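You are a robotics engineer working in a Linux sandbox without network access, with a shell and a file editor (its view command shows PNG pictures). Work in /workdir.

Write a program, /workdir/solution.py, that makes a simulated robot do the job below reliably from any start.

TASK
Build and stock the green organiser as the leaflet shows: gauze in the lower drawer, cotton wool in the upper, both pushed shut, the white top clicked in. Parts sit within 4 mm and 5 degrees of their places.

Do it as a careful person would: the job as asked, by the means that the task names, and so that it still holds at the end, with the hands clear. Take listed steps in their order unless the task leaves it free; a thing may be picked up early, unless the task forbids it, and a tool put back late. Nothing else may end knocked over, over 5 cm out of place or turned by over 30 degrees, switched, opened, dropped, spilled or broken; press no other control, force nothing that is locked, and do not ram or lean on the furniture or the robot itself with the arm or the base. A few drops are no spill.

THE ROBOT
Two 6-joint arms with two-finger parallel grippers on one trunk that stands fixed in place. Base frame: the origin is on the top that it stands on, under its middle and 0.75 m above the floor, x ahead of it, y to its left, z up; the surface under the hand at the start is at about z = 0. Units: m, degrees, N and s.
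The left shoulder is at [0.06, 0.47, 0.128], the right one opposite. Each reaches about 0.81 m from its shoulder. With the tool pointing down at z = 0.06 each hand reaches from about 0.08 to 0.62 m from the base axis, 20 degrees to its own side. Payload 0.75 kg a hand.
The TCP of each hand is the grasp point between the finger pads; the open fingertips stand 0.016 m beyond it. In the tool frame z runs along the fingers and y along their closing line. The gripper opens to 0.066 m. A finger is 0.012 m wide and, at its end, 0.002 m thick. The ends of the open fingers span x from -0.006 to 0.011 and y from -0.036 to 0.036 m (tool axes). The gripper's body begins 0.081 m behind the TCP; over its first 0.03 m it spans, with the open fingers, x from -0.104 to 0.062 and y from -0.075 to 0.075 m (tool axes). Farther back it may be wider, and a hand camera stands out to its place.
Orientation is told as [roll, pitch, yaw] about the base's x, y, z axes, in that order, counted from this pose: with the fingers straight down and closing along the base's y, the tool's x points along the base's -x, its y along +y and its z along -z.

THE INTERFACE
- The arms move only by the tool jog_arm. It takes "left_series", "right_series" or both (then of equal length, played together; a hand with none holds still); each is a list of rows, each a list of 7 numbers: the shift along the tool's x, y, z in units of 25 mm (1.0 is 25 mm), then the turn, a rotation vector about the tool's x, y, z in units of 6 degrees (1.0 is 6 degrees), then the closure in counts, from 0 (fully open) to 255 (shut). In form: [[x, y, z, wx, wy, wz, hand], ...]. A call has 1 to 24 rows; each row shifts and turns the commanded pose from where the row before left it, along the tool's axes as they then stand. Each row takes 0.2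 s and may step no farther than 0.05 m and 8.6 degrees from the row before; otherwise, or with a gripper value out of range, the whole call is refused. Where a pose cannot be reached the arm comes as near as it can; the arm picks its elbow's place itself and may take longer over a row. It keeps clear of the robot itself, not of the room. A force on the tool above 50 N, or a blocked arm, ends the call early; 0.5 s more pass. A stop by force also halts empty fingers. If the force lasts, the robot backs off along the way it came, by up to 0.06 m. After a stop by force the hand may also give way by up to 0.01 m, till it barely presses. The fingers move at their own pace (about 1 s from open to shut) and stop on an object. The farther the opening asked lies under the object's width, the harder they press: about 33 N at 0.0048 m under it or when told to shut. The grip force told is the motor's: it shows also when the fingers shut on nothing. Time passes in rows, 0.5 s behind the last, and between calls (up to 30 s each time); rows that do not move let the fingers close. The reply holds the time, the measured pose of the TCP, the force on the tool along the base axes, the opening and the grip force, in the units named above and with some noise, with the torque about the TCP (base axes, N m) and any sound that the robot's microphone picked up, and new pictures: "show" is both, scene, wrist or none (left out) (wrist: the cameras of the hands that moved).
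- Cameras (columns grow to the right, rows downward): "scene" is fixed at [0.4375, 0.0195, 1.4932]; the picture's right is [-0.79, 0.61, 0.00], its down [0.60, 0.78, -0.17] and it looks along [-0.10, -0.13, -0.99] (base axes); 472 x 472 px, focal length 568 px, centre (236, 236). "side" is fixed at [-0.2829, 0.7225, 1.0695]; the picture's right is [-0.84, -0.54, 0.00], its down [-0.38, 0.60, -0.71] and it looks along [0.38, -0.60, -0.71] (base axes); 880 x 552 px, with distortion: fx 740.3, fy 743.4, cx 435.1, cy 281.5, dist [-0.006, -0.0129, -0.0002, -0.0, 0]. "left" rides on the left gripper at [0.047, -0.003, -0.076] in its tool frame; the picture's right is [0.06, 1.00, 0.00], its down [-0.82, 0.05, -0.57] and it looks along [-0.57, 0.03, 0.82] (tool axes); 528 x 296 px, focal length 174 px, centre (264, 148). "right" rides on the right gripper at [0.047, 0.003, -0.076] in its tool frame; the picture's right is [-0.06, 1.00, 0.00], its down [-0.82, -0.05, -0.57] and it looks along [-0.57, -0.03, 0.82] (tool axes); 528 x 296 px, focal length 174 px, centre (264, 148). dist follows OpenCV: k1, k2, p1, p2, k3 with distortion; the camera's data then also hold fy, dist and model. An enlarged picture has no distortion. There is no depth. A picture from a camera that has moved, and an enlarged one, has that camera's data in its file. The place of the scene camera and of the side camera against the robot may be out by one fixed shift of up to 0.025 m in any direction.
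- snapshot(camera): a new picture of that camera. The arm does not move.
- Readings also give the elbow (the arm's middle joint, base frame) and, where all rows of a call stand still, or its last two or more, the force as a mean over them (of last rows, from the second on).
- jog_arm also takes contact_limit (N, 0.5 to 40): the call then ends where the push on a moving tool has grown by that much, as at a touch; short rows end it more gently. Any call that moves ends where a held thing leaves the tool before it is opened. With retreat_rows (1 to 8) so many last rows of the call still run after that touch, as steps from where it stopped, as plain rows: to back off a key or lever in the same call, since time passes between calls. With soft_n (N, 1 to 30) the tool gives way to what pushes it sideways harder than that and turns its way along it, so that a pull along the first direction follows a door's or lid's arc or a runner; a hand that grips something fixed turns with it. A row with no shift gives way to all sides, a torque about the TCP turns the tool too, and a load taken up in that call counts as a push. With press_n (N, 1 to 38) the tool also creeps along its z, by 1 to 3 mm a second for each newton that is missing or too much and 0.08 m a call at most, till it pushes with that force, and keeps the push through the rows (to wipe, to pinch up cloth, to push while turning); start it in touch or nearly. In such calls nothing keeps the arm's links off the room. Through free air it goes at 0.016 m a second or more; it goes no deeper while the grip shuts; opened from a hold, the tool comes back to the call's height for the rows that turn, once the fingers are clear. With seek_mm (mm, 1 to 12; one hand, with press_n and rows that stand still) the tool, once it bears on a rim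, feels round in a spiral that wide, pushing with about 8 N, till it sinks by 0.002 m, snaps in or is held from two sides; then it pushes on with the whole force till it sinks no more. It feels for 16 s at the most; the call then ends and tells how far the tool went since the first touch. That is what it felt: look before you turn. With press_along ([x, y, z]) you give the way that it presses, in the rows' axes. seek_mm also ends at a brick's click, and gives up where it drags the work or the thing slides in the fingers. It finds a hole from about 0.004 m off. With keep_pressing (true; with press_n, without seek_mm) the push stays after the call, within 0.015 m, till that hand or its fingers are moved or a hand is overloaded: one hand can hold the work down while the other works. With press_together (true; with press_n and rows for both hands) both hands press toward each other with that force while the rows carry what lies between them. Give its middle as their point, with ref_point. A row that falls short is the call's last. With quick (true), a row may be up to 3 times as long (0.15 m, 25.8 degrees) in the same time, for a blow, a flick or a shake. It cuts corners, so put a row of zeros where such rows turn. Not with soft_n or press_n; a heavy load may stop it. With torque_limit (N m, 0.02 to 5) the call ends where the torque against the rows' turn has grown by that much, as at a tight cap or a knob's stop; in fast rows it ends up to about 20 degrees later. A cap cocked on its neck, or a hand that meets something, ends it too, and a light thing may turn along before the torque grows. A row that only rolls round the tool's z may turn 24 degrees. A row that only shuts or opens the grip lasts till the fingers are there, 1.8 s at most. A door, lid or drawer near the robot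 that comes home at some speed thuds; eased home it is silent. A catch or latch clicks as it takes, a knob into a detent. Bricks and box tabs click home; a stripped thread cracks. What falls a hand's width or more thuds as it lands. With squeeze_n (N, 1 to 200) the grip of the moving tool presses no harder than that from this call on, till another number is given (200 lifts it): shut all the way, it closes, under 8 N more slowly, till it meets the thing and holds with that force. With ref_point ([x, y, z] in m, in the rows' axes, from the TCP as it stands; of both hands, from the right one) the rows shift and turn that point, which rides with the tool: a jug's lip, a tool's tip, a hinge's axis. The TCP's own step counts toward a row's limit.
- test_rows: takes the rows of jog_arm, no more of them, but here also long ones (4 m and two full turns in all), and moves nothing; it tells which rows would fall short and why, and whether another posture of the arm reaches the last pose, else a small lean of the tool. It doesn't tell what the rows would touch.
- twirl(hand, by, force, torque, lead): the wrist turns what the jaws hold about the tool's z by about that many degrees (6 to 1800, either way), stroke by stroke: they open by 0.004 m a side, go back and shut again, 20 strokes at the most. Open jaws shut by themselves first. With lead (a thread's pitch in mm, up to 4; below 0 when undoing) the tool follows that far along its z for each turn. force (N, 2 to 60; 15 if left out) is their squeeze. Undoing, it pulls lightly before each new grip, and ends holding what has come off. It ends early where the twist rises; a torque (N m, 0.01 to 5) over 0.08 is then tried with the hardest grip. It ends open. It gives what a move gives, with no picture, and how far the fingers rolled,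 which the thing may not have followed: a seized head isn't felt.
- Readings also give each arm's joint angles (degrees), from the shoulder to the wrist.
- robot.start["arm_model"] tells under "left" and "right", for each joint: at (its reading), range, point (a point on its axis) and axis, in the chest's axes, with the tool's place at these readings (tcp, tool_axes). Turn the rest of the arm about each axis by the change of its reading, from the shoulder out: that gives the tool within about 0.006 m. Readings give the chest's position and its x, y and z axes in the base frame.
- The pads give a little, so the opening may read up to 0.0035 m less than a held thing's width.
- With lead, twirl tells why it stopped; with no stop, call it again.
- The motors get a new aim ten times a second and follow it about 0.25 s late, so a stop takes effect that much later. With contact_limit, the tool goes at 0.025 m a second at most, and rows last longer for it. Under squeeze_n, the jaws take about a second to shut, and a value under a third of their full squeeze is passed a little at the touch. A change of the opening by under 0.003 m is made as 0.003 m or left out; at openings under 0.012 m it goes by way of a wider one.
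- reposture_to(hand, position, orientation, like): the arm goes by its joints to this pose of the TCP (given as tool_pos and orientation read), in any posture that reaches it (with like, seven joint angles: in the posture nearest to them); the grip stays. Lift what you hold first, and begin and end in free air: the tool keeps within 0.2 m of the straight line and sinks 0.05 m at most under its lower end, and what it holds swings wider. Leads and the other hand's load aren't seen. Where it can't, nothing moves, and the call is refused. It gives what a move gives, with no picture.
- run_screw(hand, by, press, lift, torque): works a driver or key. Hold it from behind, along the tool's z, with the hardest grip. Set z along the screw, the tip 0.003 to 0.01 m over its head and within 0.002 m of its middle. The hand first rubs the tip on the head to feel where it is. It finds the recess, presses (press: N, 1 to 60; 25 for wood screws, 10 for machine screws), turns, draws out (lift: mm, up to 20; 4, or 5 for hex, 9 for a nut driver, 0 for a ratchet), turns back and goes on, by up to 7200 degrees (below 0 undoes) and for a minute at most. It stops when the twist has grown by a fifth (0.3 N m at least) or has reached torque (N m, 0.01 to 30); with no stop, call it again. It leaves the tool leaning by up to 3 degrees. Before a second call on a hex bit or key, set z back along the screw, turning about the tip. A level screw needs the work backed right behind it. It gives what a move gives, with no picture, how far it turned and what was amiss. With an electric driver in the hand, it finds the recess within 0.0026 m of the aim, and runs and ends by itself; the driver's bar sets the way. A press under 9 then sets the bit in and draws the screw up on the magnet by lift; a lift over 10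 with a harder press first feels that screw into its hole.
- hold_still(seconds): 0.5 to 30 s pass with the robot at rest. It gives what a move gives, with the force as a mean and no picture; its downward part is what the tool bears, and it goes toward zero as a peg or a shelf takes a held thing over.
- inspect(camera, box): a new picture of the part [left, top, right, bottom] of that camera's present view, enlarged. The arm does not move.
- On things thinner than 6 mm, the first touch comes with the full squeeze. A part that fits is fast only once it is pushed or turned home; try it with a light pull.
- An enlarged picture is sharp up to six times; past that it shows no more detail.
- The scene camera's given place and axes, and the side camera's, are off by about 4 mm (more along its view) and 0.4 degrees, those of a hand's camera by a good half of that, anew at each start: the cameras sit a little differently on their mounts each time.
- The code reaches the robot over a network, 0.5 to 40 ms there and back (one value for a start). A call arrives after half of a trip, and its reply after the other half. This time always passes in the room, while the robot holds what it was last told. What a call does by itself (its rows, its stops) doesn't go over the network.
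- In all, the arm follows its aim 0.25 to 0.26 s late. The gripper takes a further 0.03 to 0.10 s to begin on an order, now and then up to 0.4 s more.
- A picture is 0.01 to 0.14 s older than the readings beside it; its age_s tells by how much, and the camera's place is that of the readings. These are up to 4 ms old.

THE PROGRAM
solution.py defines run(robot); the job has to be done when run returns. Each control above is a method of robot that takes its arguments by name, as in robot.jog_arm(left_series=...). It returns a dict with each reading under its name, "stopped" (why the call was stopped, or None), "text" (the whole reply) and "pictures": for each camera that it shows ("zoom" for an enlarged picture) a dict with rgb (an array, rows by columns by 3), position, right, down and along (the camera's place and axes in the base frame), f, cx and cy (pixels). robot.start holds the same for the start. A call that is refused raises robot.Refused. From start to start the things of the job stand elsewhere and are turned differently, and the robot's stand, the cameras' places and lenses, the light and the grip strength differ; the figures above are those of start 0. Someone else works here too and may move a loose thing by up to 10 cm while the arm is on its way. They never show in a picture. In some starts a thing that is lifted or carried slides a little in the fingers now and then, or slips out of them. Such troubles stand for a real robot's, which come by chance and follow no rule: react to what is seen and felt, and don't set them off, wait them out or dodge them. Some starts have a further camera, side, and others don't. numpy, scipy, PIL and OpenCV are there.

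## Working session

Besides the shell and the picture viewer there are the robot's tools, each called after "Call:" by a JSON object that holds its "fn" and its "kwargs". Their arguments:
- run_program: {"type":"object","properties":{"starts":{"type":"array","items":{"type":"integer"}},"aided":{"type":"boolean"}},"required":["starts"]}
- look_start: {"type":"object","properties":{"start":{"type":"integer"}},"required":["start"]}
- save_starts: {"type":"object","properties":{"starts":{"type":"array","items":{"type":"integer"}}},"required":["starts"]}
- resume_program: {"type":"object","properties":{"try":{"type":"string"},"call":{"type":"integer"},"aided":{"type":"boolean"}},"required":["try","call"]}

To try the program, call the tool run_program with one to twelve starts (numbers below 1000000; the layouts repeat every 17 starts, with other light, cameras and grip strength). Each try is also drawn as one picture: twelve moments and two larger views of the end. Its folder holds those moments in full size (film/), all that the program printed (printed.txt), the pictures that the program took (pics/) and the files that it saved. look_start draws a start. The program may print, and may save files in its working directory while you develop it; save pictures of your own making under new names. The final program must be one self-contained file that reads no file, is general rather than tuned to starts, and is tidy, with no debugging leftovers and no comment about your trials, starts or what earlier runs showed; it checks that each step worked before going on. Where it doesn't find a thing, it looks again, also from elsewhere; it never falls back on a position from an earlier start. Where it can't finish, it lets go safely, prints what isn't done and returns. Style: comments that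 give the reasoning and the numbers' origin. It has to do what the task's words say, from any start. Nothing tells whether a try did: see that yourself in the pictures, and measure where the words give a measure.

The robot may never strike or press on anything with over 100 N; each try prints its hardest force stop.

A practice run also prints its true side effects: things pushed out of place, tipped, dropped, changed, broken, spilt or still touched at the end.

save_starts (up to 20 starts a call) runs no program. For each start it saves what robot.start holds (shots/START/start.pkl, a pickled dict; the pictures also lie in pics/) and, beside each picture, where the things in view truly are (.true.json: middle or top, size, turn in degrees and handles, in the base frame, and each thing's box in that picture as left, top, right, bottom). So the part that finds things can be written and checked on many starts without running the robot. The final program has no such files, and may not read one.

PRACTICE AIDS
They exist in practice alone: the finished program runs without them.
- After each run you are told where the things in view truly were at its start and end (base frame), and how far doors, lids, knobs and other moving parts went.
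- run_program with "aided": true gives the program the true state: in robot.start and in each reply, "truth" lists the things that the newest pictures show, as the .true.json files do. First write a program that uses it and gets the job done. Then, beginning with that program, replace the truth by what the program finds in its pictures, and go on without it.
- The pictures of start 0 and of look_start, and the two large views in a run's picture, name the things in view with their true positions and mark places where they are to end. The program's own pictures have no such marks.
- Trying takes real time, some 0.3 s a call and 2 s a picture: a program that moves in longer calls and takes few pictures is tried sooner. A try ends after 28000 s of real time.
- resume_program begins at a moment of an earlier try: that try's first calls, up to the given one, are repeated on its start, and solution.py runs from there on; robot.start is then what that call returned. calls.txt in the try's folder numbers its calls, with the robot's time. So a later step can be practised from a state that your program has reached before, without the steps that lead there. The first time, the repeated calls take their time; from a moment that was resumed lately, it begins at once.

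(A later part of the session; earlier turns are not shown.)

```bash
cd /workdir && cat src/i_watch.py src/k_survey.py
```

```text
# --------------------------------------------------------------------------------------
# Looking closely
# --------------------------------------------------------------------------------------

def vantage(arm, things, points, gauge, slants, screens, reserved=()):
    """Brings an arm's camera to where the things' edges tell most about the places of the points."""
    lens, obstacles = arm.bench.lenses[arm.name], arm.bench.bodies() + list(reserved)
    postures = [arm.joints]
    for distances, angles in (((0.19, 0.3), slants), ((0.22, 0.42), slants), ((0.2, 0.42), (10, 70))):
        if len(postures) < 30:
            more = arm.viewpoints(points.mean(0), distances, angles, 1500)[:250]
            postures += list(more[arm.is_free(more, obstacles, Hand())][:50])

    def cost(q):
        tool = arm.chain.tool(q)
        view = lens.but(camera=tool @ arm.mount, screens=[*screens, *things, Body(fingers(66), tool, 3 * MM)])
        variance = 0.0
        for thing in things:
            seen = view.without(thing).edges(thing.shape, thing.pose, thing.scale)
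            weight, motion = edge_motion(view, thing.shape, thing.pose, thing.scale, *seen)
            covariance = inverse((motion.T * weight) @ motion * 4 + inverse(doubt(5, 3, 0.003)))[:6, :6]
            for point in points:
                rates = gauge.T @ adjoint(pose(-point) @ thing.pose)[:3]
                variance += np.trace(rates @ covariance @ rates.T)
        return math.log(variance) / 2 + 0.3 * arm.strain(q) + 0.4 * math.sqrt(sweep(q, arm.joints))

    postures = sorted(postures, key=cost)[:10]
    if not reserved:
        arm.other.give_way(arm.bodies(postures[0], Hand(), 10 * MM))
    arm.travel_to_any(postures, reserved)
    arm.set_opening(FULL_OPENING)


def examine(bench, thing, T):
    """Tells whether a lost thing is at about that pose, and if so notes it exactly, tilt included."""
    shell, guess = bench.shell, thing.placed(T)
    arm = bench.free_arm(guess.centre)
    try:
        vantage(arm, [guess], guess.corners, np.eye(3), (15, 45), bench.things + bench.fixtures)
    except Setback:
        return False
    view = bench.look(arm, guess.corners, 25 * MM)
    if thing in bench.fitted:
        bench.move_shell(locate(view, shell, doubt(3, 0.6), 30).pose)
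        guess = thing
    covariance = doubt((10, 10, 5), (0.3, 0.3, 6) if thing is shell else (5, 5, 6), about=thing.solids.middle)
    # From afar, a drawer's two ends may be mistaken for each other.
    guesses = [guess.placed(guess.pose @ turned) for turned in HALF_TURNS[:1 + (thing.shape is DRAWER)]]
    fit = max((locate(view, guess, covariance, 50, guess.yawed(6, 6), (0.96, 1, 1.04)) for guess in guesses), key=lambda fit: fit.evidence)
    if fit.match < 0.42:
        return False
    if thing is shell:
        bench.move_shell(fit.pose)
    thing.pose = fit.pose
    bench.lost.remove(thing)
    bench.things.append(thing)
    return True


class Watch:
    """Measures a thing against the shell while an arm puts it in. The other arm's camera sees both from
    the side. Poses are kept as the working arm has them; what the two arms differ by is found as well."""

    def __init__(self, job, place, postures, points, gauge):
        """The view is chosen for the thing at `place` and the arm in the first of its postures."""
        arm, thing = job.arm, job.thing
        self.bench, self.arm, self.thing, self.play = job.bench, arm, thing, job.play
        self.site, self.error = pose(apply(place, points).mean(0)), np.eye(4)
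        vantage(arm.other, [thing.placed(place), self.bench.shell], apply(place, points), gauge, job.slants,
                self.bench.bodies(but=thing) + arm.bodies(postures[0]), arm.bodies([arm.joints, *postures], arm.hand, 15 * MM))

    def doubts(self, body):
        """How far off a body is as a rule, how far if it has been pushed or has slid, and variants for that case."""
        arm = self.arm
        if body is self.bench.shell:
            return doubt((3, 3, 2), (0.4, 0.4, 1.2))[:6, :6], doubt((20, 20, 0), (0, 0, 5))[:6, :6], body.yawed(9, 3)
        if body is not arm.hand.load:
            usual, jump = (doubt(*spread, about=body.solids.middle)[:6, :6] for spread in self.play)
            return usual, jump, body.yawed(10, 5)
        carry = adjoint(inverse(arm.hand.grip))   # between the pads it can slide and swivel, but hardly anything else
        usual, jump = (carry @ doubt(*spread)[:6, :6] @ carry.T for spread in (((3, 1, 3), (2, 3, 1.5)), ((10, 0, 10), (2, 15, 0))))
        return usual, jump, swivelled(body.pose, arm.tool[:3, 3], arm.tool[:3, 1], range(-25, 26, 5))

    def measure(self, shell_only=False):
        bench, arm, thing, shell = self.bench, self.arm, self.thing, self.bench.shell
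        bodies = [shell] if shell_only else [shell, thing]
        scope = shell.corners if shell_only else np.vstack([thing.corners, shell.centre])
        side, own = bench.look(arm.other, scope, 30 * MM), bench.look(arm, scope, 30 * MM)
        camera, side.camera = side.camera, self.error @ side.camera
        spread = block_diag(self.doubts(shell)[0], self.doubts(thing)[0], doubt(3, 0.8)[:6, :6])

        def attempt(view, body, spread, *search):
            rates = np.hstack([adjoint(inverse(body.pose) @ shell.pose) * (body not in bench.loose), np.eye(6) * (body is thing),
                               -adjoint(inverse(body.pose) @ self.site) * (view is side)])
            expected = rates @ spread @ rates.T
            growth = 0.2 * MM / norm(body.solids.high - body.solids.low)   # the model's sizes are that good
            fit = locate(view, body, block_diag(expected, growth ** 2), *search)
            gain = spread @ rates.T @ inverse(expected)
            return fit, gain, spread - gain @ (expected - fit.covariance[:6, :6]) @ gain.T

        for body in bodies:
            seen = False
            for view in sorted((side, own), key=lambda view: -len(view.without(body).edges(body.shape, body.pose, body.scale)[0])):
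                fit, gain, left = attempt(view, body, spread)
                if not seen and fit.match < 0.75 and fit.evidence < 200:
                    _, jump, variants = self.doubts(body)
                    wider = spread + block_diag(jump * (body is shell), jump * (body is thing), 0 * jump)
                    far = attempt(view, body, wider, 60, variants, (0.95, 1, 1.05))
                    if far[0].evidence > 1.2 * fit.evidence + 5:
                        fit, gain, left = far
                if fit.match > 0.42 and fit.support > (12 if seen or body is thing else 60):
                    seen, spread = True, left
                    steps = (gain @ numbers(inverse(body.pose) @ fit.pose)).reshape(3, 6)
                    bench.move_shell(shell.pose @ small(steps[0]))
                    thing.pose = thing.pose @ small(steps[1])
                    self.error = self.site @ small(steps[2]) @ inverse(self.site) @ self.error
                    side.camera = self.error @ camera
            if not seen:
                bench.lose(body)
                raise Setback(f"the {body.name} is not where it should be")
        if arm.hand.load and not shell_only:
            arm.hand.grip = inverse(arm.tool) @ thing.pose


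# --------------------------------------------------------------------------------------
# Finding things
# --------------------------------------------------------------------------------------

NEARBY = grid((-6 * MM, 6 * MM), (-6 * MM, 6 * MM), 2 * MM)


class Overview:
    """A whole picture, as maps that speak for (above 0) or against an edge or a colour.
    They say nothing where a known body hides the given height."""

    PAD = 300

    def __init__(self, view, height):
        self.view, self.colours = view, colour_maps(view)
        cells = np.dstack(np.meshgrid(*(np.arange(1.5, side, 4) for side in view.size)))
        self.clear = cv2.resize(view.shows(view.at_height(cells, height), 0).astype(np.float32), tuple(view.size))
        edges = (edge_maps(view, 1.6) / 0.4).clip(0, 1)   # so that a pale thing's edges count as much as any
        maps = (np.dstack([edges, *self.colours.values()]) - 0.5) * self.clear[..., None]
        self.maps = np.pad(np.moveaxis(maps, -1, 0).copy(), [(0, 0)] + [(self.PAD, self.PAD)] * 2)
        self.wide = view.but(centre=view.centre + self.PAD, size=view.size + 2 * self.PAD, screens=[])

    def slide(self, thing, T, shifts):
        """The thing's best likeness (-1 to 1) at any of the shifts from a pose, and the pose that has it."""
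        def some(index, count):
            return index[::len(index) // count + 1]

        def agreement(pixels, channels):
            cells = pixels.round().astype(int) @ strides + channels * self.maps[0].size
            return self.maps.take(slides[:, None] + cells, mode="clip").sum(1) / max(len(cells), 1)

        shape, wide = thing.shape, self.wide
        middle, strides = thing.placed(T).centre, (1, wide.size[0])
        slides = (wide.pixels(middle + shifts) - wide.pixels(middle)).round().astype(int) @ strides
        index, pixels, normals = wide.edges(shape, T, thing.scale)
        sharp = some(np.flatnonzero(shape.weight[index] > 0.5), 150)
        colours = [agreement(some(spots, 60), 8 + list(self.colours).index(name)) for name, spots in wide.skin(shape, T, thing.scale)] or [0]
        likeness = agreement(pixels[sharp], direction_of(normals[sharp])) + (np.mean(colours, 0) + np.min(colours, 0)) / 2
        return likeness.max(), pose(shifts[likeness.argmax()]) @ T

    def best(self, thing, poses, shifts):
        return max((self.slide(thing, T, shifts) for T in poses), key=lambda item: item[0])

    def spot(self, thing, table):
        """The likeliest few poses of a thing that rests anywhere on the table, with their likeness."""
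        view, shape = self.view, thing.shape
        height = view.camera[2, 3] - table
        size = round(norm(shape.high - shape.low) * view.f / height)
        hint = np.min([ndimage.maximum_filter(ndimage.uniform_filter(self.colours[name] * self.clear, 5), size // 2)
                       for name in set(shape.colours) & set(self.colours)], axis=0)
        places = grid(*WORK_AREA, 6 * MM) + (table + BOARD * MM / 2) * EZ
        places = places[view.but(screens=[]).shows(places)]
        places = places[sample(hint, view.pixels(places + shape.middle[2] * EZ)) > 0.4]
        patches = places[:, :2] // (height / 5) @ (1, 100)   # within a patch the shape looks much the same
        found = []
        for patch, rest in itertools.product(np.unique(patches), RESTS[shape]):
            anchor = places[patches == patch].mean(0)
            count = math.ceil(np.ptp(apply(rest, shape.corners)[:, :2], axis=0).max() / (9 * MM))   # misses no corner by over 7 mm
            found += [self.slide(thing, level(*anchor, k * math.pi / count) @ scaled(rest, thing.scale), places[patches == patch] - anchor)
                      for k in range(2 * count)]
        chosen = []
        for _, T in sorted(found, key=lambda item: -item[0]):
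            if len(chosen) < 10 and all(np.abs(thing.placed(T).corners - other.corners).max() > 40 * MM for other in chosen):
                chosen.append(thing.placed(T))
        return sorted((self.best(thing, other.yawed(4, 2), NEARBY) for other in chosen), key=lambda item: -item[0])[:3]


def find_workplace(bench, view, berth):
    """Finds the leaflet, which stands ahead and to the right, and then the mat and the shelf on its two sides."""
    def find(thing, reach, turns):
        around = grid((-reach, reach), (-reach, reach), 5 * MM)
        thing.pose = Overview(view, bench.table).best(thing, thing.yawed(turns, 1), around)[1]
        thing.pose = locate(view, thing, doubt((12, 12, 1), (0.2, 0.2, 2), about=thing.solids.middle), 12, thing.yawed(4, 1)).pose
        view.screens.append(Body(thing.solids, thing.pose))
        return thing

    leaflet = find(Thing("leaflet", LEAFLET, shift(0.55, -0.25, bench.table), 1.0, berth), 0.2, 18)
    bench.furnish(find(Thing("workplace", WORKPLACE, leaflet.pose @ shift(-0.363, -0.183), 1.0), 0.045, 4).pose, leaflet)


def sight_shell(bench):
    """Takes the shell to be where the scene camera sees it, which may be 25 mm out."""
    clear_view(bench)
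    bench.things = []
    shell = bench.shell
    for _, T in Overview(bench.look(None), bench.table).spot(shell, bench.table):
        view = bench.look(None, shell.placed(T).corners, 30 * MM)
        fit = max((locate(view, Thing(shell.name, SHELL, T, scale), doubt((10, 10, 1), (0.3, 0.3, 3), 0.02), 20)
                   for scale in np.arange(0.96, 1.21, 0.03)), key=lambda fit: fit.evidence)
        if fit.match > 0.5:
            shell.resize(fit.pose, fit.scale)
            return bench.things.append(shell)
    raise Setback("the shell is not in sight")


def get_bearings(bench):
    """Finds the shell and the furniture, and by how much the arms and all cameras are out."""
    shell, lens = bench.shell, bench.lenses["scene"]
    find_workplace(bench, bench.look(None), 20 * MM)
    for _ in range(4):
        try:
            sight_shell(bench)
            before = lens.pixels(shell.corners)
            calibrate(bench)
            clear_view(bench)
        except Setback as setback:
            print(setback)
            continue
        seen = shell.placed(locate(bench.look(None, shell.corners, 40 * MM), shell, doubt(15, 0.6), 60, depths=(0.98, 1, 1.02)).pose)
        if np.abs(lens.pixels(seen.corners) - before).max() < 2:   # else it has been moved meanwhile
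            lens.camera = pose(shell.centre - seen.centre) @ lens.camera
            return find_workplace(bench, bench.look(None).but(screens=sum((arm.bodies() for arm in bench.arms), [shell])), 5 * MM)
    raise Setback("the arms and cameras could not be calibrated on the shell")


def clear_view(bench):
    """Swings each arm to where it hides the least of the table from the scene camera."""
    places = grid((0.15, 0.65), (-0.6, 0.45), 30 * MM)
    for arm in bench.arms:
        def cost(q):
            return 0.02 * sweep(q, arm.joints) - bench.lenses["scene"].but(screens=arm.bodies(q)).shows(places).mean()

        arm.travel_to_any(sorted([arm.joints, *arm.stations(500)], key=cost))


def outlooks(bench):
    """Whole pictures of the table: from the scene camera, then from the hands at one place after another."""
    clear_view(bench)
    yield bench.look(None)
    for target in ((0.45, -0.48), (0.45, 0.3), (0.55, -0.1), (0.22, -0.35), (0.2, 0.2), (0.2, -0.05)):
        target = np.array([*target, bench.table])
        arm = bench.free_arm(target)
        postures = sorted(arm.viewpoints(target, (0.3, 0.42), (0, 50)), key=lambda q: -arm.chain.tool(q)[2, 3])
        with suppress(Setback):
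            arm.travel_to_any(postures)
            arm.set_opening(FULL_OPENING)
            yield bench.look(arm)


def search(bench):
    """Looks for the lost things. What looks like one from afar is examined from near by."""
    bench.unseen = [Body(ANYWHERE, pose())]
    for strictness in (1.0, 0.6):
        for view in outlooks(bench):
            for thing in list(bench.lost):
                # Others may lie in the shell or on the rack, but the shell must not be taken for a drawer.
                overview = Overview(view, bench.table + (1 if thing.shape is DRAWER else 14) * MM)
                for likeness, T in overview.spot(thing, bench.table):
                    if likeness > strictness * LIKENESS.get(thing.shape, 0.55) and examine(bench, thing, T):
                        view.screens.append(thing)
                        break
            if not bench.lost:
                return


def roll_call(bench):
    """Sees whether all things are still where they were, and finds those that are not."""
    bench.call("hold_still", seconds=1.0)   # fingers that have lost a thing take that long to shut
    view = bench.look(None)
    for thing in (bench.shell, *bench.loose):
        if thing in bench.things and not bench.holds(thing):
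            overview = Overview(view.without(thing), thing.centre[2])
            shown = overview.view.shows(apply(thing.pose, thing.shape.skin * thing.scale)).mean()
            if shown > 0.5 and overview.slide(thing, thing.pose, NEARBY)[0] < 0.6 * shown * LIKENESS.get(thing.shape, 0):
                bench.lose(thing)
    try:
        for thing in list(bench.lost):
            if thing in bench.fitted:
                examine(bench, thing, thing.pose)
        if bench.lost:
            bench.fitted = [thing for thing in bench.fitted if thing not in bench.lost]
            search(bench)
    finally:
        bench.unseen = []


def unpack(bench, rack):
    """Replaces the rack by its dividers, and notes the boards, which low fingers and drawers must keep off."""
    view = bench.look(None)
    places = grid(*WORK_AREA, 4 * MM) + (bench.table + BOARD * MM / 2) * EZ
    wood = sample(ndimage.minimum_filter(colour_maps(view)["wood"], 3), view.pixels(places)) > 0.8
    places = places[wood & view.shows(places) & (rack.solids.distance(apply(inverse(rack.pose), places)) > 20 * MM)]
    places = places[np.linalg.norm(places - np.median(places, axis=0), axis=1) < 0.25]
    pegs = [box((-d.length / 2, d.length / 2), (-8, 8), (0, 12.5)) + (*d.racked, BOARD) for d in DIVIDERS]
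    bench.boards = [Body(Solids([rack.solids.corner_sets[0], *np.multiply(pegs, MM * rack.scale)]), rack.pose)]
    if len(places) > 100:
        outline = cv2.boxPoints(cv2.minAreaRect(places[:, :2].astype(np.float32)))
        bench.boards.append(Body(Solids([prism(outline, (0, BOARD * MM * rack.scale))]), shift(z=bench.table)))
    dividers = [Thing(d.name, d.shape, rack.pose @ rack.at(*d.racked, BOARD), rack.scale) for d in DIVIDERS]
    bench.things = [thing for thing in bench.things if thing is not rack] + dividers
    return dividers
```

```bash
cd /workdir && cat src/m_jobs.py
```

```text
# --------------------------------------------------------------------------------------
# Taking a thing and putting it in its place
# --------------------------------------------------------------------------------------

LIFT = shift(z=26 * MM)          # clears the boards and the rack's pegs
BACK = shift(z=-35 * MM)         # along the tool: takes the fingertips off what they held
SHUT_TIPS = box((-6 * MM, 6 * MM), (-2.4 * MM, 2.4 * MM), (TIP,))
FINGER_POINTS = box((-0.02, 0.02), (-0.02, 0.02), (0,))


def rate(arm, costs, tools, stages, enough=40):
    """Adds to each option's cost the strain and the tightness of its row of tool poses; infinite if it won't do.
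    A stage is a slice of the rows, with the hand and the obstacles that it has to clear there.
    The options are tried in the order of their promise, till enough good ones are found."""
    rated = np.full(len(costs), np.inf)
    if not len(costs):
        return rated
    q = arm.chain.joints(np.array(tools))
    promise = costs + arm.strain(q).max(1)
    promise[np.abs(np.diff(q, axis=1)).max((1, 2)) > 60 * DEG] = np.inf
    order = np.argsort(promise)[:np.isfinite(promise).sum()]
    for first in range(0, len(order), 30):
        if np.isfinite(rated).sum() < enough:
            batch = order[first:first + 30]
            rated[batch] = promise[batch]
            for part, hand, obstacles in stages:
                room = arm.clearance(q[batch, part].reshape(-1, 6), hand, obstacles).reshape(len(batch), -1).min(1)
                rated[batch] += np.where(room < 0.8 * MM, np.inf, 2 * (1 - room / FREE) ** 2)
    return rated


def cheapest(options):
    """The rest of the option whose first item, its cost, is least."""
    cost, *rest = min(options, key=lambda option: option[0], default=[np.inf])
    if cost == np.inf:
        raise Setback("no arm can get there")
    return rest


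class Job:
    """Subclasses give the grasps and the ways. A way is a row of the thing's poses in the shell:
    in free air, hovering just before it enters, at the entrance, and on to where it is let go."""

    opening, release = 28 * MM, 16 * MM   # of the fingers, to take the thing and to let it go
    squeeze = 200                         # N; 200 is no limit
    thin = True                           # whether it is held by a thin wall
    turns = HALF_TURNS                    # that leave the thing as it is
    slants = (30, 58)                     # of the watching camera, in degrees from straight down
    allowed = (0.6, 0.6, 1.5)             # mm along the shell's axes by which the thing may miss before it enters
    play = ((3, 2), (9, 6))               # mm and degrees by which it settles when let go: as a rule, and at worst

    def __init__(self, bench, thing):
        self.bench, self.shell, self.thing = bench, bench.shell, thing
        self.arm = self.grasp = self.way = self.watch = self.shell_corners = None

    # ---- planning

    def pinches(self, edge, depth, yaw=0, cost=0.0, tilts=range(-60, 61, 10), leans=(0,)):
        """Costs and tool poses (thing's frame) with the fingertips `depth` beyond a point of its upper edge.
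        A tilt keeps the pads flat on the thing; a lean does not."""
        return [(cost + (tilt / 50) ** 2 + (lean / 7) ** 2, self.thing.at(*edge) @ turn(EZ, yaw * DEG) @ turn(EX, lean * DEG)
                 @ turn(EY, tilt * DEG) @ DOWN @ flip @ shift(z=depth - TIP)) for tilt in tilts for lean in leans for flip in HALF_TURNS]

    def settled(self, grasp):
        """A thin wall turns till it lies flat between the pads."""
        closing = grasp[:3, 1]
        return pose(grasp[:3, 3], rot(np.cross(closing, closing.round())) @ grasp[:3, :3]) if self.thin else grasp

    def leading_points(self):
        """The corners of what enters first (thing's frame)."""
        low, high = self.thing.solids.low, self.thing.solids.high
        return box((low[0], high[0]), (low[1], high[1]), (0, min(high[2], 25 * MM)))

    def taking(self, arm, grasp):
        tool = self.thing.pose @ grasp
        depth = self.shell.corners[:, 2].max() - self.thing.corners[:, 2].min() if self.thing in self.bench.fitted else 0
        return [arm.chain.eased(tool @ BACK), tool, arm.chain.eased(shift(z=max(LIFT[2, 3], depth + 10 * MM)) @ tool)]

    def putting(self, arm, grasp, way):
        above = shift(z=max(0, self.shell.solids.high[2] + 18 * MM - way[0][2, 3])) @ way[0]
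        tools = self.shell.pose @ np.array([above, *way]) @ grasp
        return [*map(arm.chain.eased, tools[:2]), *tools[2:], arm.chain.eased(tools[-1] @ BACK)]

    def open_ways(self, obstacles):
        near = [body for body in self.bench.loose + self.bench.boards if body in obstacles]
        return [(cost, np.array(way) @ symmetry) for cost, way in self.ways()
                if not any(meet(body, self.thing.placed(self.shell.pose @ T)) for body in near for T in way) for symmetry in self.turns]

    def options(self, arm, grasps, ways, obstacles):
        pairs = [(cost + more, grasp, way) for cost, grasp in grasps if cost < np.inf for more, way in ways]
        costs = rate(arm, [pair[0] for pair in pairs], [self.putting(arm, self.settled(grasp), way) for _, grasp, way in pairs],
                     [(slice(None), Hand(self.release), obstacles)], 80)
        return [(cost, arm, *pair[1:]) for cost, pair in zip(costs, pairs)]

    def plan(self, ignored=()):
        """Chooses the arm, the grasp and the way. Returns the bodies that they will fill."""
        bench, thing = self.bench, self.thing
        table, *obstacles = [body for body in bench.bodies(but=thing) if body not in ignored]
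        ways = self.open_ways(obstacles)
        # The pads should close along a level line, or they would tip the thing.
        costs, grasps = zip(*[(cost + 10 * (thing.pose @ grasp)[2, 1] ** 2, grasp) for cost, grasp in self.grasps()])
        options = []
        for arm in bench.arms:
            rated = rate(arm, costs, [self.taking(arm, grasp) for grasp in grasps],
                         [(slice(3), Hand(self.opening), obstacles), (slice(2), Hand(self.opening), [table, thing])], 150)
            options += self.options(arm, zip(rated, grasps), ways, [table, *obstacles])
        self.arm, self.grasp, self.way = cheapest(options)
        postures = self.arm.chain.joints(np.array(self.taking(self.arm, self.grasp) + self.putting(self.arm, self.settled(self.grasp), self.way)))
        return self.arm.bodies(postures, Hand(self.opening)) + [thing.placed(self.shell.pose @ T) for T in self.way]

    def make_room(self):
        """Plans; if need be it first moves what is in the way, or brings the thing to where both arms reach."""
        try:
            self.plan()
        except Setback:
            others = [thing for thing in self.bench.loose if thing is not self.thing and thing.shape in HANDLING]
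            try:
                needed = self.plan(ignored=others)
                movers = [thing for thing in others if any(meet(thing, body) for body in needed)]
            except Setback:
                needed, movers = [], [self.thing] * (self.thing.shape in HANDLING)
            for thing in movers:
                SetAside(HANDLING[thing.shape](self.bench, thing), needed).do()
            self.plan()

    # ---- taking

    def sight(self, reach):
        thing = self.thing
        view = self.bench.look(self.arm, thing.corners, 15 * MM)
        fit = locate(view, thing, doubt((4, 4, 2), (1, 1, 2), about=thing.solids.middle), reach)
        if fit.match < 0.35:
            self.bench.lose(thing)
            raise Setback(f"the {thing.name} is not where it was")
        thing.pose = fit.pose

    def take(self):
        arm, thing = self.arm, self.thing
        above = [arm.chain.eased(thing.pose @ self.grasp @ shift(z=-back)) for back in (0.11, 0.085, 0.06, 0.035, 0)]
        above = arm.chain.joints(np.array(above))
        arm.other.give_way(arm.bodies(above, Hand(), 25 * MM))
        free = arm.is_free(above, arm.obstacles(), Hand()) & (arm.strain(above) < np.inf)
        if free[:3].any():
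            arm.travel(above[free.argmax()])
            arm.set_opening(FULL_OPENING)
        else:
            arm.set_opening(self.opening)
            arm.travel(above[3])
        self.sight(30)
        arm.set_opening(self.opening)
        arm.glide(self.taking(arm, self.grasp)[0], speed=0.1)
        self.sight(0)
        before, goal, lifted = self.taking(arm, self.grasp)
        arm.steer(before, FINGER_POINTS, goal[:3, :3] / (3 * MM, 1.5 * MM, 5 * MM))
        with arm.venture():
            arm.glide(goal)
            arm.steer(goal, FINGER_POINTS, goal[:3, :3] / (2 * MM, 1 * MM, 1.5 * MM))
            arm.set_opening(0, squeeze_n=self.squeeze)
            if not (EMPTY < arm.hand.opening < 4.5 * MM if self.thin else arm.hand.opening > 14 * MM):
                arm.set_opening(self.opening)
                raise Setback(f"the fingers did not shut on the {thing.name} alone")
        # The pads centre and square the thing; what the hand missed by in their plane stays.
        miss = numbers(inverse(goal) @ arm.tool) * (1, 0, 1, 0, 1, 0)
        arm.hand.load, arm.hand.grip = thing, inverse(self.settled(self.grasp) @ small(miss))
        if thing in self.bench.fitted:
            self.bench.fitted.remove(thing)
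        arm.glide(lifted @ inverse(goal) @ arm.tool, speed=0.04)

    # ---- putting

    def tool_for(self, place):
        return self.shell.pose @ place @ inverse(self.arm.hand.grip)

    def misses(self, place, points=None):
        """By how much points of the thing (else the leading ones) miss a place, along the shell's axes."""
        points = self.leading_points() if points is None else points
        return apply(inverse(self.shell.pose) @ self.thing.pose, points) - apply(place, points)

    @property
    def gauge(self):
        return self.shell.pose[:3, :3] / self.allowed / MM

    def measure(self, shell_only=False):
        self.watch.measure(shell_only)
        if np.abs(self.shell.corners - self.shell_corners).max() > 18 * MM:
            raise Setback("the shell has moved")

    def bring_over(self):
        """Chooses the way anew for the grip as it is, and takes the thing to above it. Returns the way's postures."""
        arm, obstacles = self.arm, self.bench.bodies(but=self.thing)
        _, grasp, self.way = cheapest(self.options(arm, [(0, inverse(arm.hand.grip))], self.open_ways(obstacles), obstacles))
        postures = arm.chain.joints(np.array(self.putting(arm, grasp, self.way)))
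        arm.other.give_way(arm.bodies(postures, arm.hand, 15 * MM))
        arm.travel(postures[0])
        return postures

    def carry(self):
        postures = self.bring_over()
        self.shell_corners = self.shell.corners
        self.watch = Watch(self, self.shell.pose @ self.way[2], [postures[3], *postures], self.leading_points(), self.gauge)
        if sweep(*postures[:2]) > 10 * MM:
            self.measure(shell_only=True)
            self.arm.glide(self.arm.chain.eased(self.tool_for(self.way[0])), speed=0.1)
        self.measure()

    def steer_to(self, place, slack=1):
        self.arm.steer(self.tool_for(place), apply(self.arm.hand.grip, self.leading_points()), self.gauge / slack)

    def hover(self):
        """Brings the thing to the second pose of its way, as the cameras see it."""
        place = self.way[1]
        for slack in (3, 1, 1):
            if np.abs(self.misses(place)).max() > 3 * MM:
                self.steer_to(place, slack)
                self.measure()
        self.steer_to(place)

    def advance(self, places):
        """Goes through the poses and tells whether the thing has followed. If it snags, it is stirred while it is pushed on."""
        across = unit(np.cross(places[-1][:3, 3] - self.way[1][:3, 3], EX))
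        stirs = [pose(2 * MM * (math.cos(k * math.pi / 2) * EX + math.sin(k * math.pi / 2) * across)) @ places[-1] for k in range(7)]
        for path in (places, [*stirs, places[-1]]):
            self.arm.glide(*map(self.tool_for, path), speed=0.02, in_air=False)
            self.measure()
            if np.abs(self.misses(places[-1])).max() < 3.5 * MM:
                return True
        return False

    def enter(self, *steps):
        for _ in range(4):
            self.hover()
            before = self.arm.tool
            with self.arm.venture():
                if all(self.advance(places) for places in steps):
                    return
            self.arm.glide(before, speed=0.03, in_air=False)
            self.measure()
        raise Setback(f"the {self.thing.name} does not go in")

    def let_go(self):
        arm = self.arm
        arm.hand.load = None
        arm.set_opening(self.release)
        arm.glide(arm.chain.eased(arm.tool @ BACK), in_air=False)

    def leave(self, place=None):
        if place is not None:
            self.arm.glide(self.tool_for(place), speed=0.04, in_air=False)
        self.let_go()
        self.bench.fitted.append(self.thing)

    def reach_for(self, point, stroke, lean):
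        """Brings shut fingertips before a point (mm) of the thing, to push it by a stroke (shell's frame).
        The fingers had best point along `lean`. Returns the tool's pose at the touch."""
        bench, thing, axes = self.bench, self.thing, self.shell.pose[:3, :3]
        along, options = unit(axes @ stroke), []

        def tools(hand):
            touch = pose((thing.pose @ thing.at(*point))[:3, 3]) @ hand
            return [LIFT @ pose(-15 * MM * along) @ touch, pose(-8 * MM * along) @ touch, touch, pose(axes @ stroke) @ touch]

        costs, hands = [], []
        for tilt, bearing, spin in itertools.product(range(4, 61, 8), range(0, 360, 20), range(0, 360, 45)):
            hand = turn(EZ, bearing * DEG) @ turn(EX, tilt * DEG) @ DOWN @ turn(EZ, spin * DEG)
            tips, aslant = apply(hand, SHUT_TIPS), math.acos(hand[:3, 2] @ unit(axes @ lean))
            if aslant < 45 * DEG and hand[:3, 2] @ along > 0.4:
                costs.append((aslant / (35 * DEG)) ** 2)
                hands.append(pose(-tips[tips @ along > (tips @ along).max() - 1 * MM].mean(0)) @ hand)
        stages = [(slice(4), Hand(0), bench.bodies(but=thing)), (slice(2), Hand(0), [thing])]
        for arm in bench.arms:
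            options += zip(rate(arm, costs, [tools(hand) for hand in hands], stages), itertools.repeat(arm), hands)
        self.arm, hand = arm, _ = cheapest(options)
        postures = arm.chain.joints(np.array(tools(hand)))
        arm.other.give_way(arm.bodies(postures, Hand(0), 10 * MM))
        arm.set_opening(0, squeeze_n=200)
        arm.travel(postures[0])
        self.shell_corners = self.shell.corners
        self.watch = Watch(self, self.shell.pose @ self.home, [postures[2], *postures], thing.solids.bounds, np.eye(3))
        self.measure()
        _, before, touch, _ = tools(hand)
        arm.glide(before)
        arm.steer(before, [TIP * EZ], np.eye(3) / (2 * MM))
        return touch

    # ---- the whole

    def offset(self):
        """How far the thing's corners lie from home at most, along each of the shell's axes (mm)."""
        return min((np.abs(self.misses(self.home @ T, self.thing.solids.bounds)).max(0) for T in self.turns), key=norm) / MM

    def is_home(self):
        return norm(self.offset()) < 3.2   # leaves some of the 4 mm for the cameras' error

    def needs_push(self):
        return False

    def do(self):
        bench, in_doubt = self.bench, True
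        for _ in range(14):
            try:
                if in_doubt:
                    roll_call(bench)
                in_doubt = False
                if self.thing in bench.lost or self.shell in bench.lost:
                    break
                if bench.holds(self.thing):
                    self.put()
                elif self.is_home():
                    return
                elif self.needs_push():
                    self.push()
                else:
                    self.make_room()
                    self.take()
            except Setback as setback:
                print(f"{self.thing.name}: {setback}")
                in_doubt = True
        raise Setback(f"the {self.thing.name} could not be {'found' if self.thing in bench.lost else 'put in its place'}")
```

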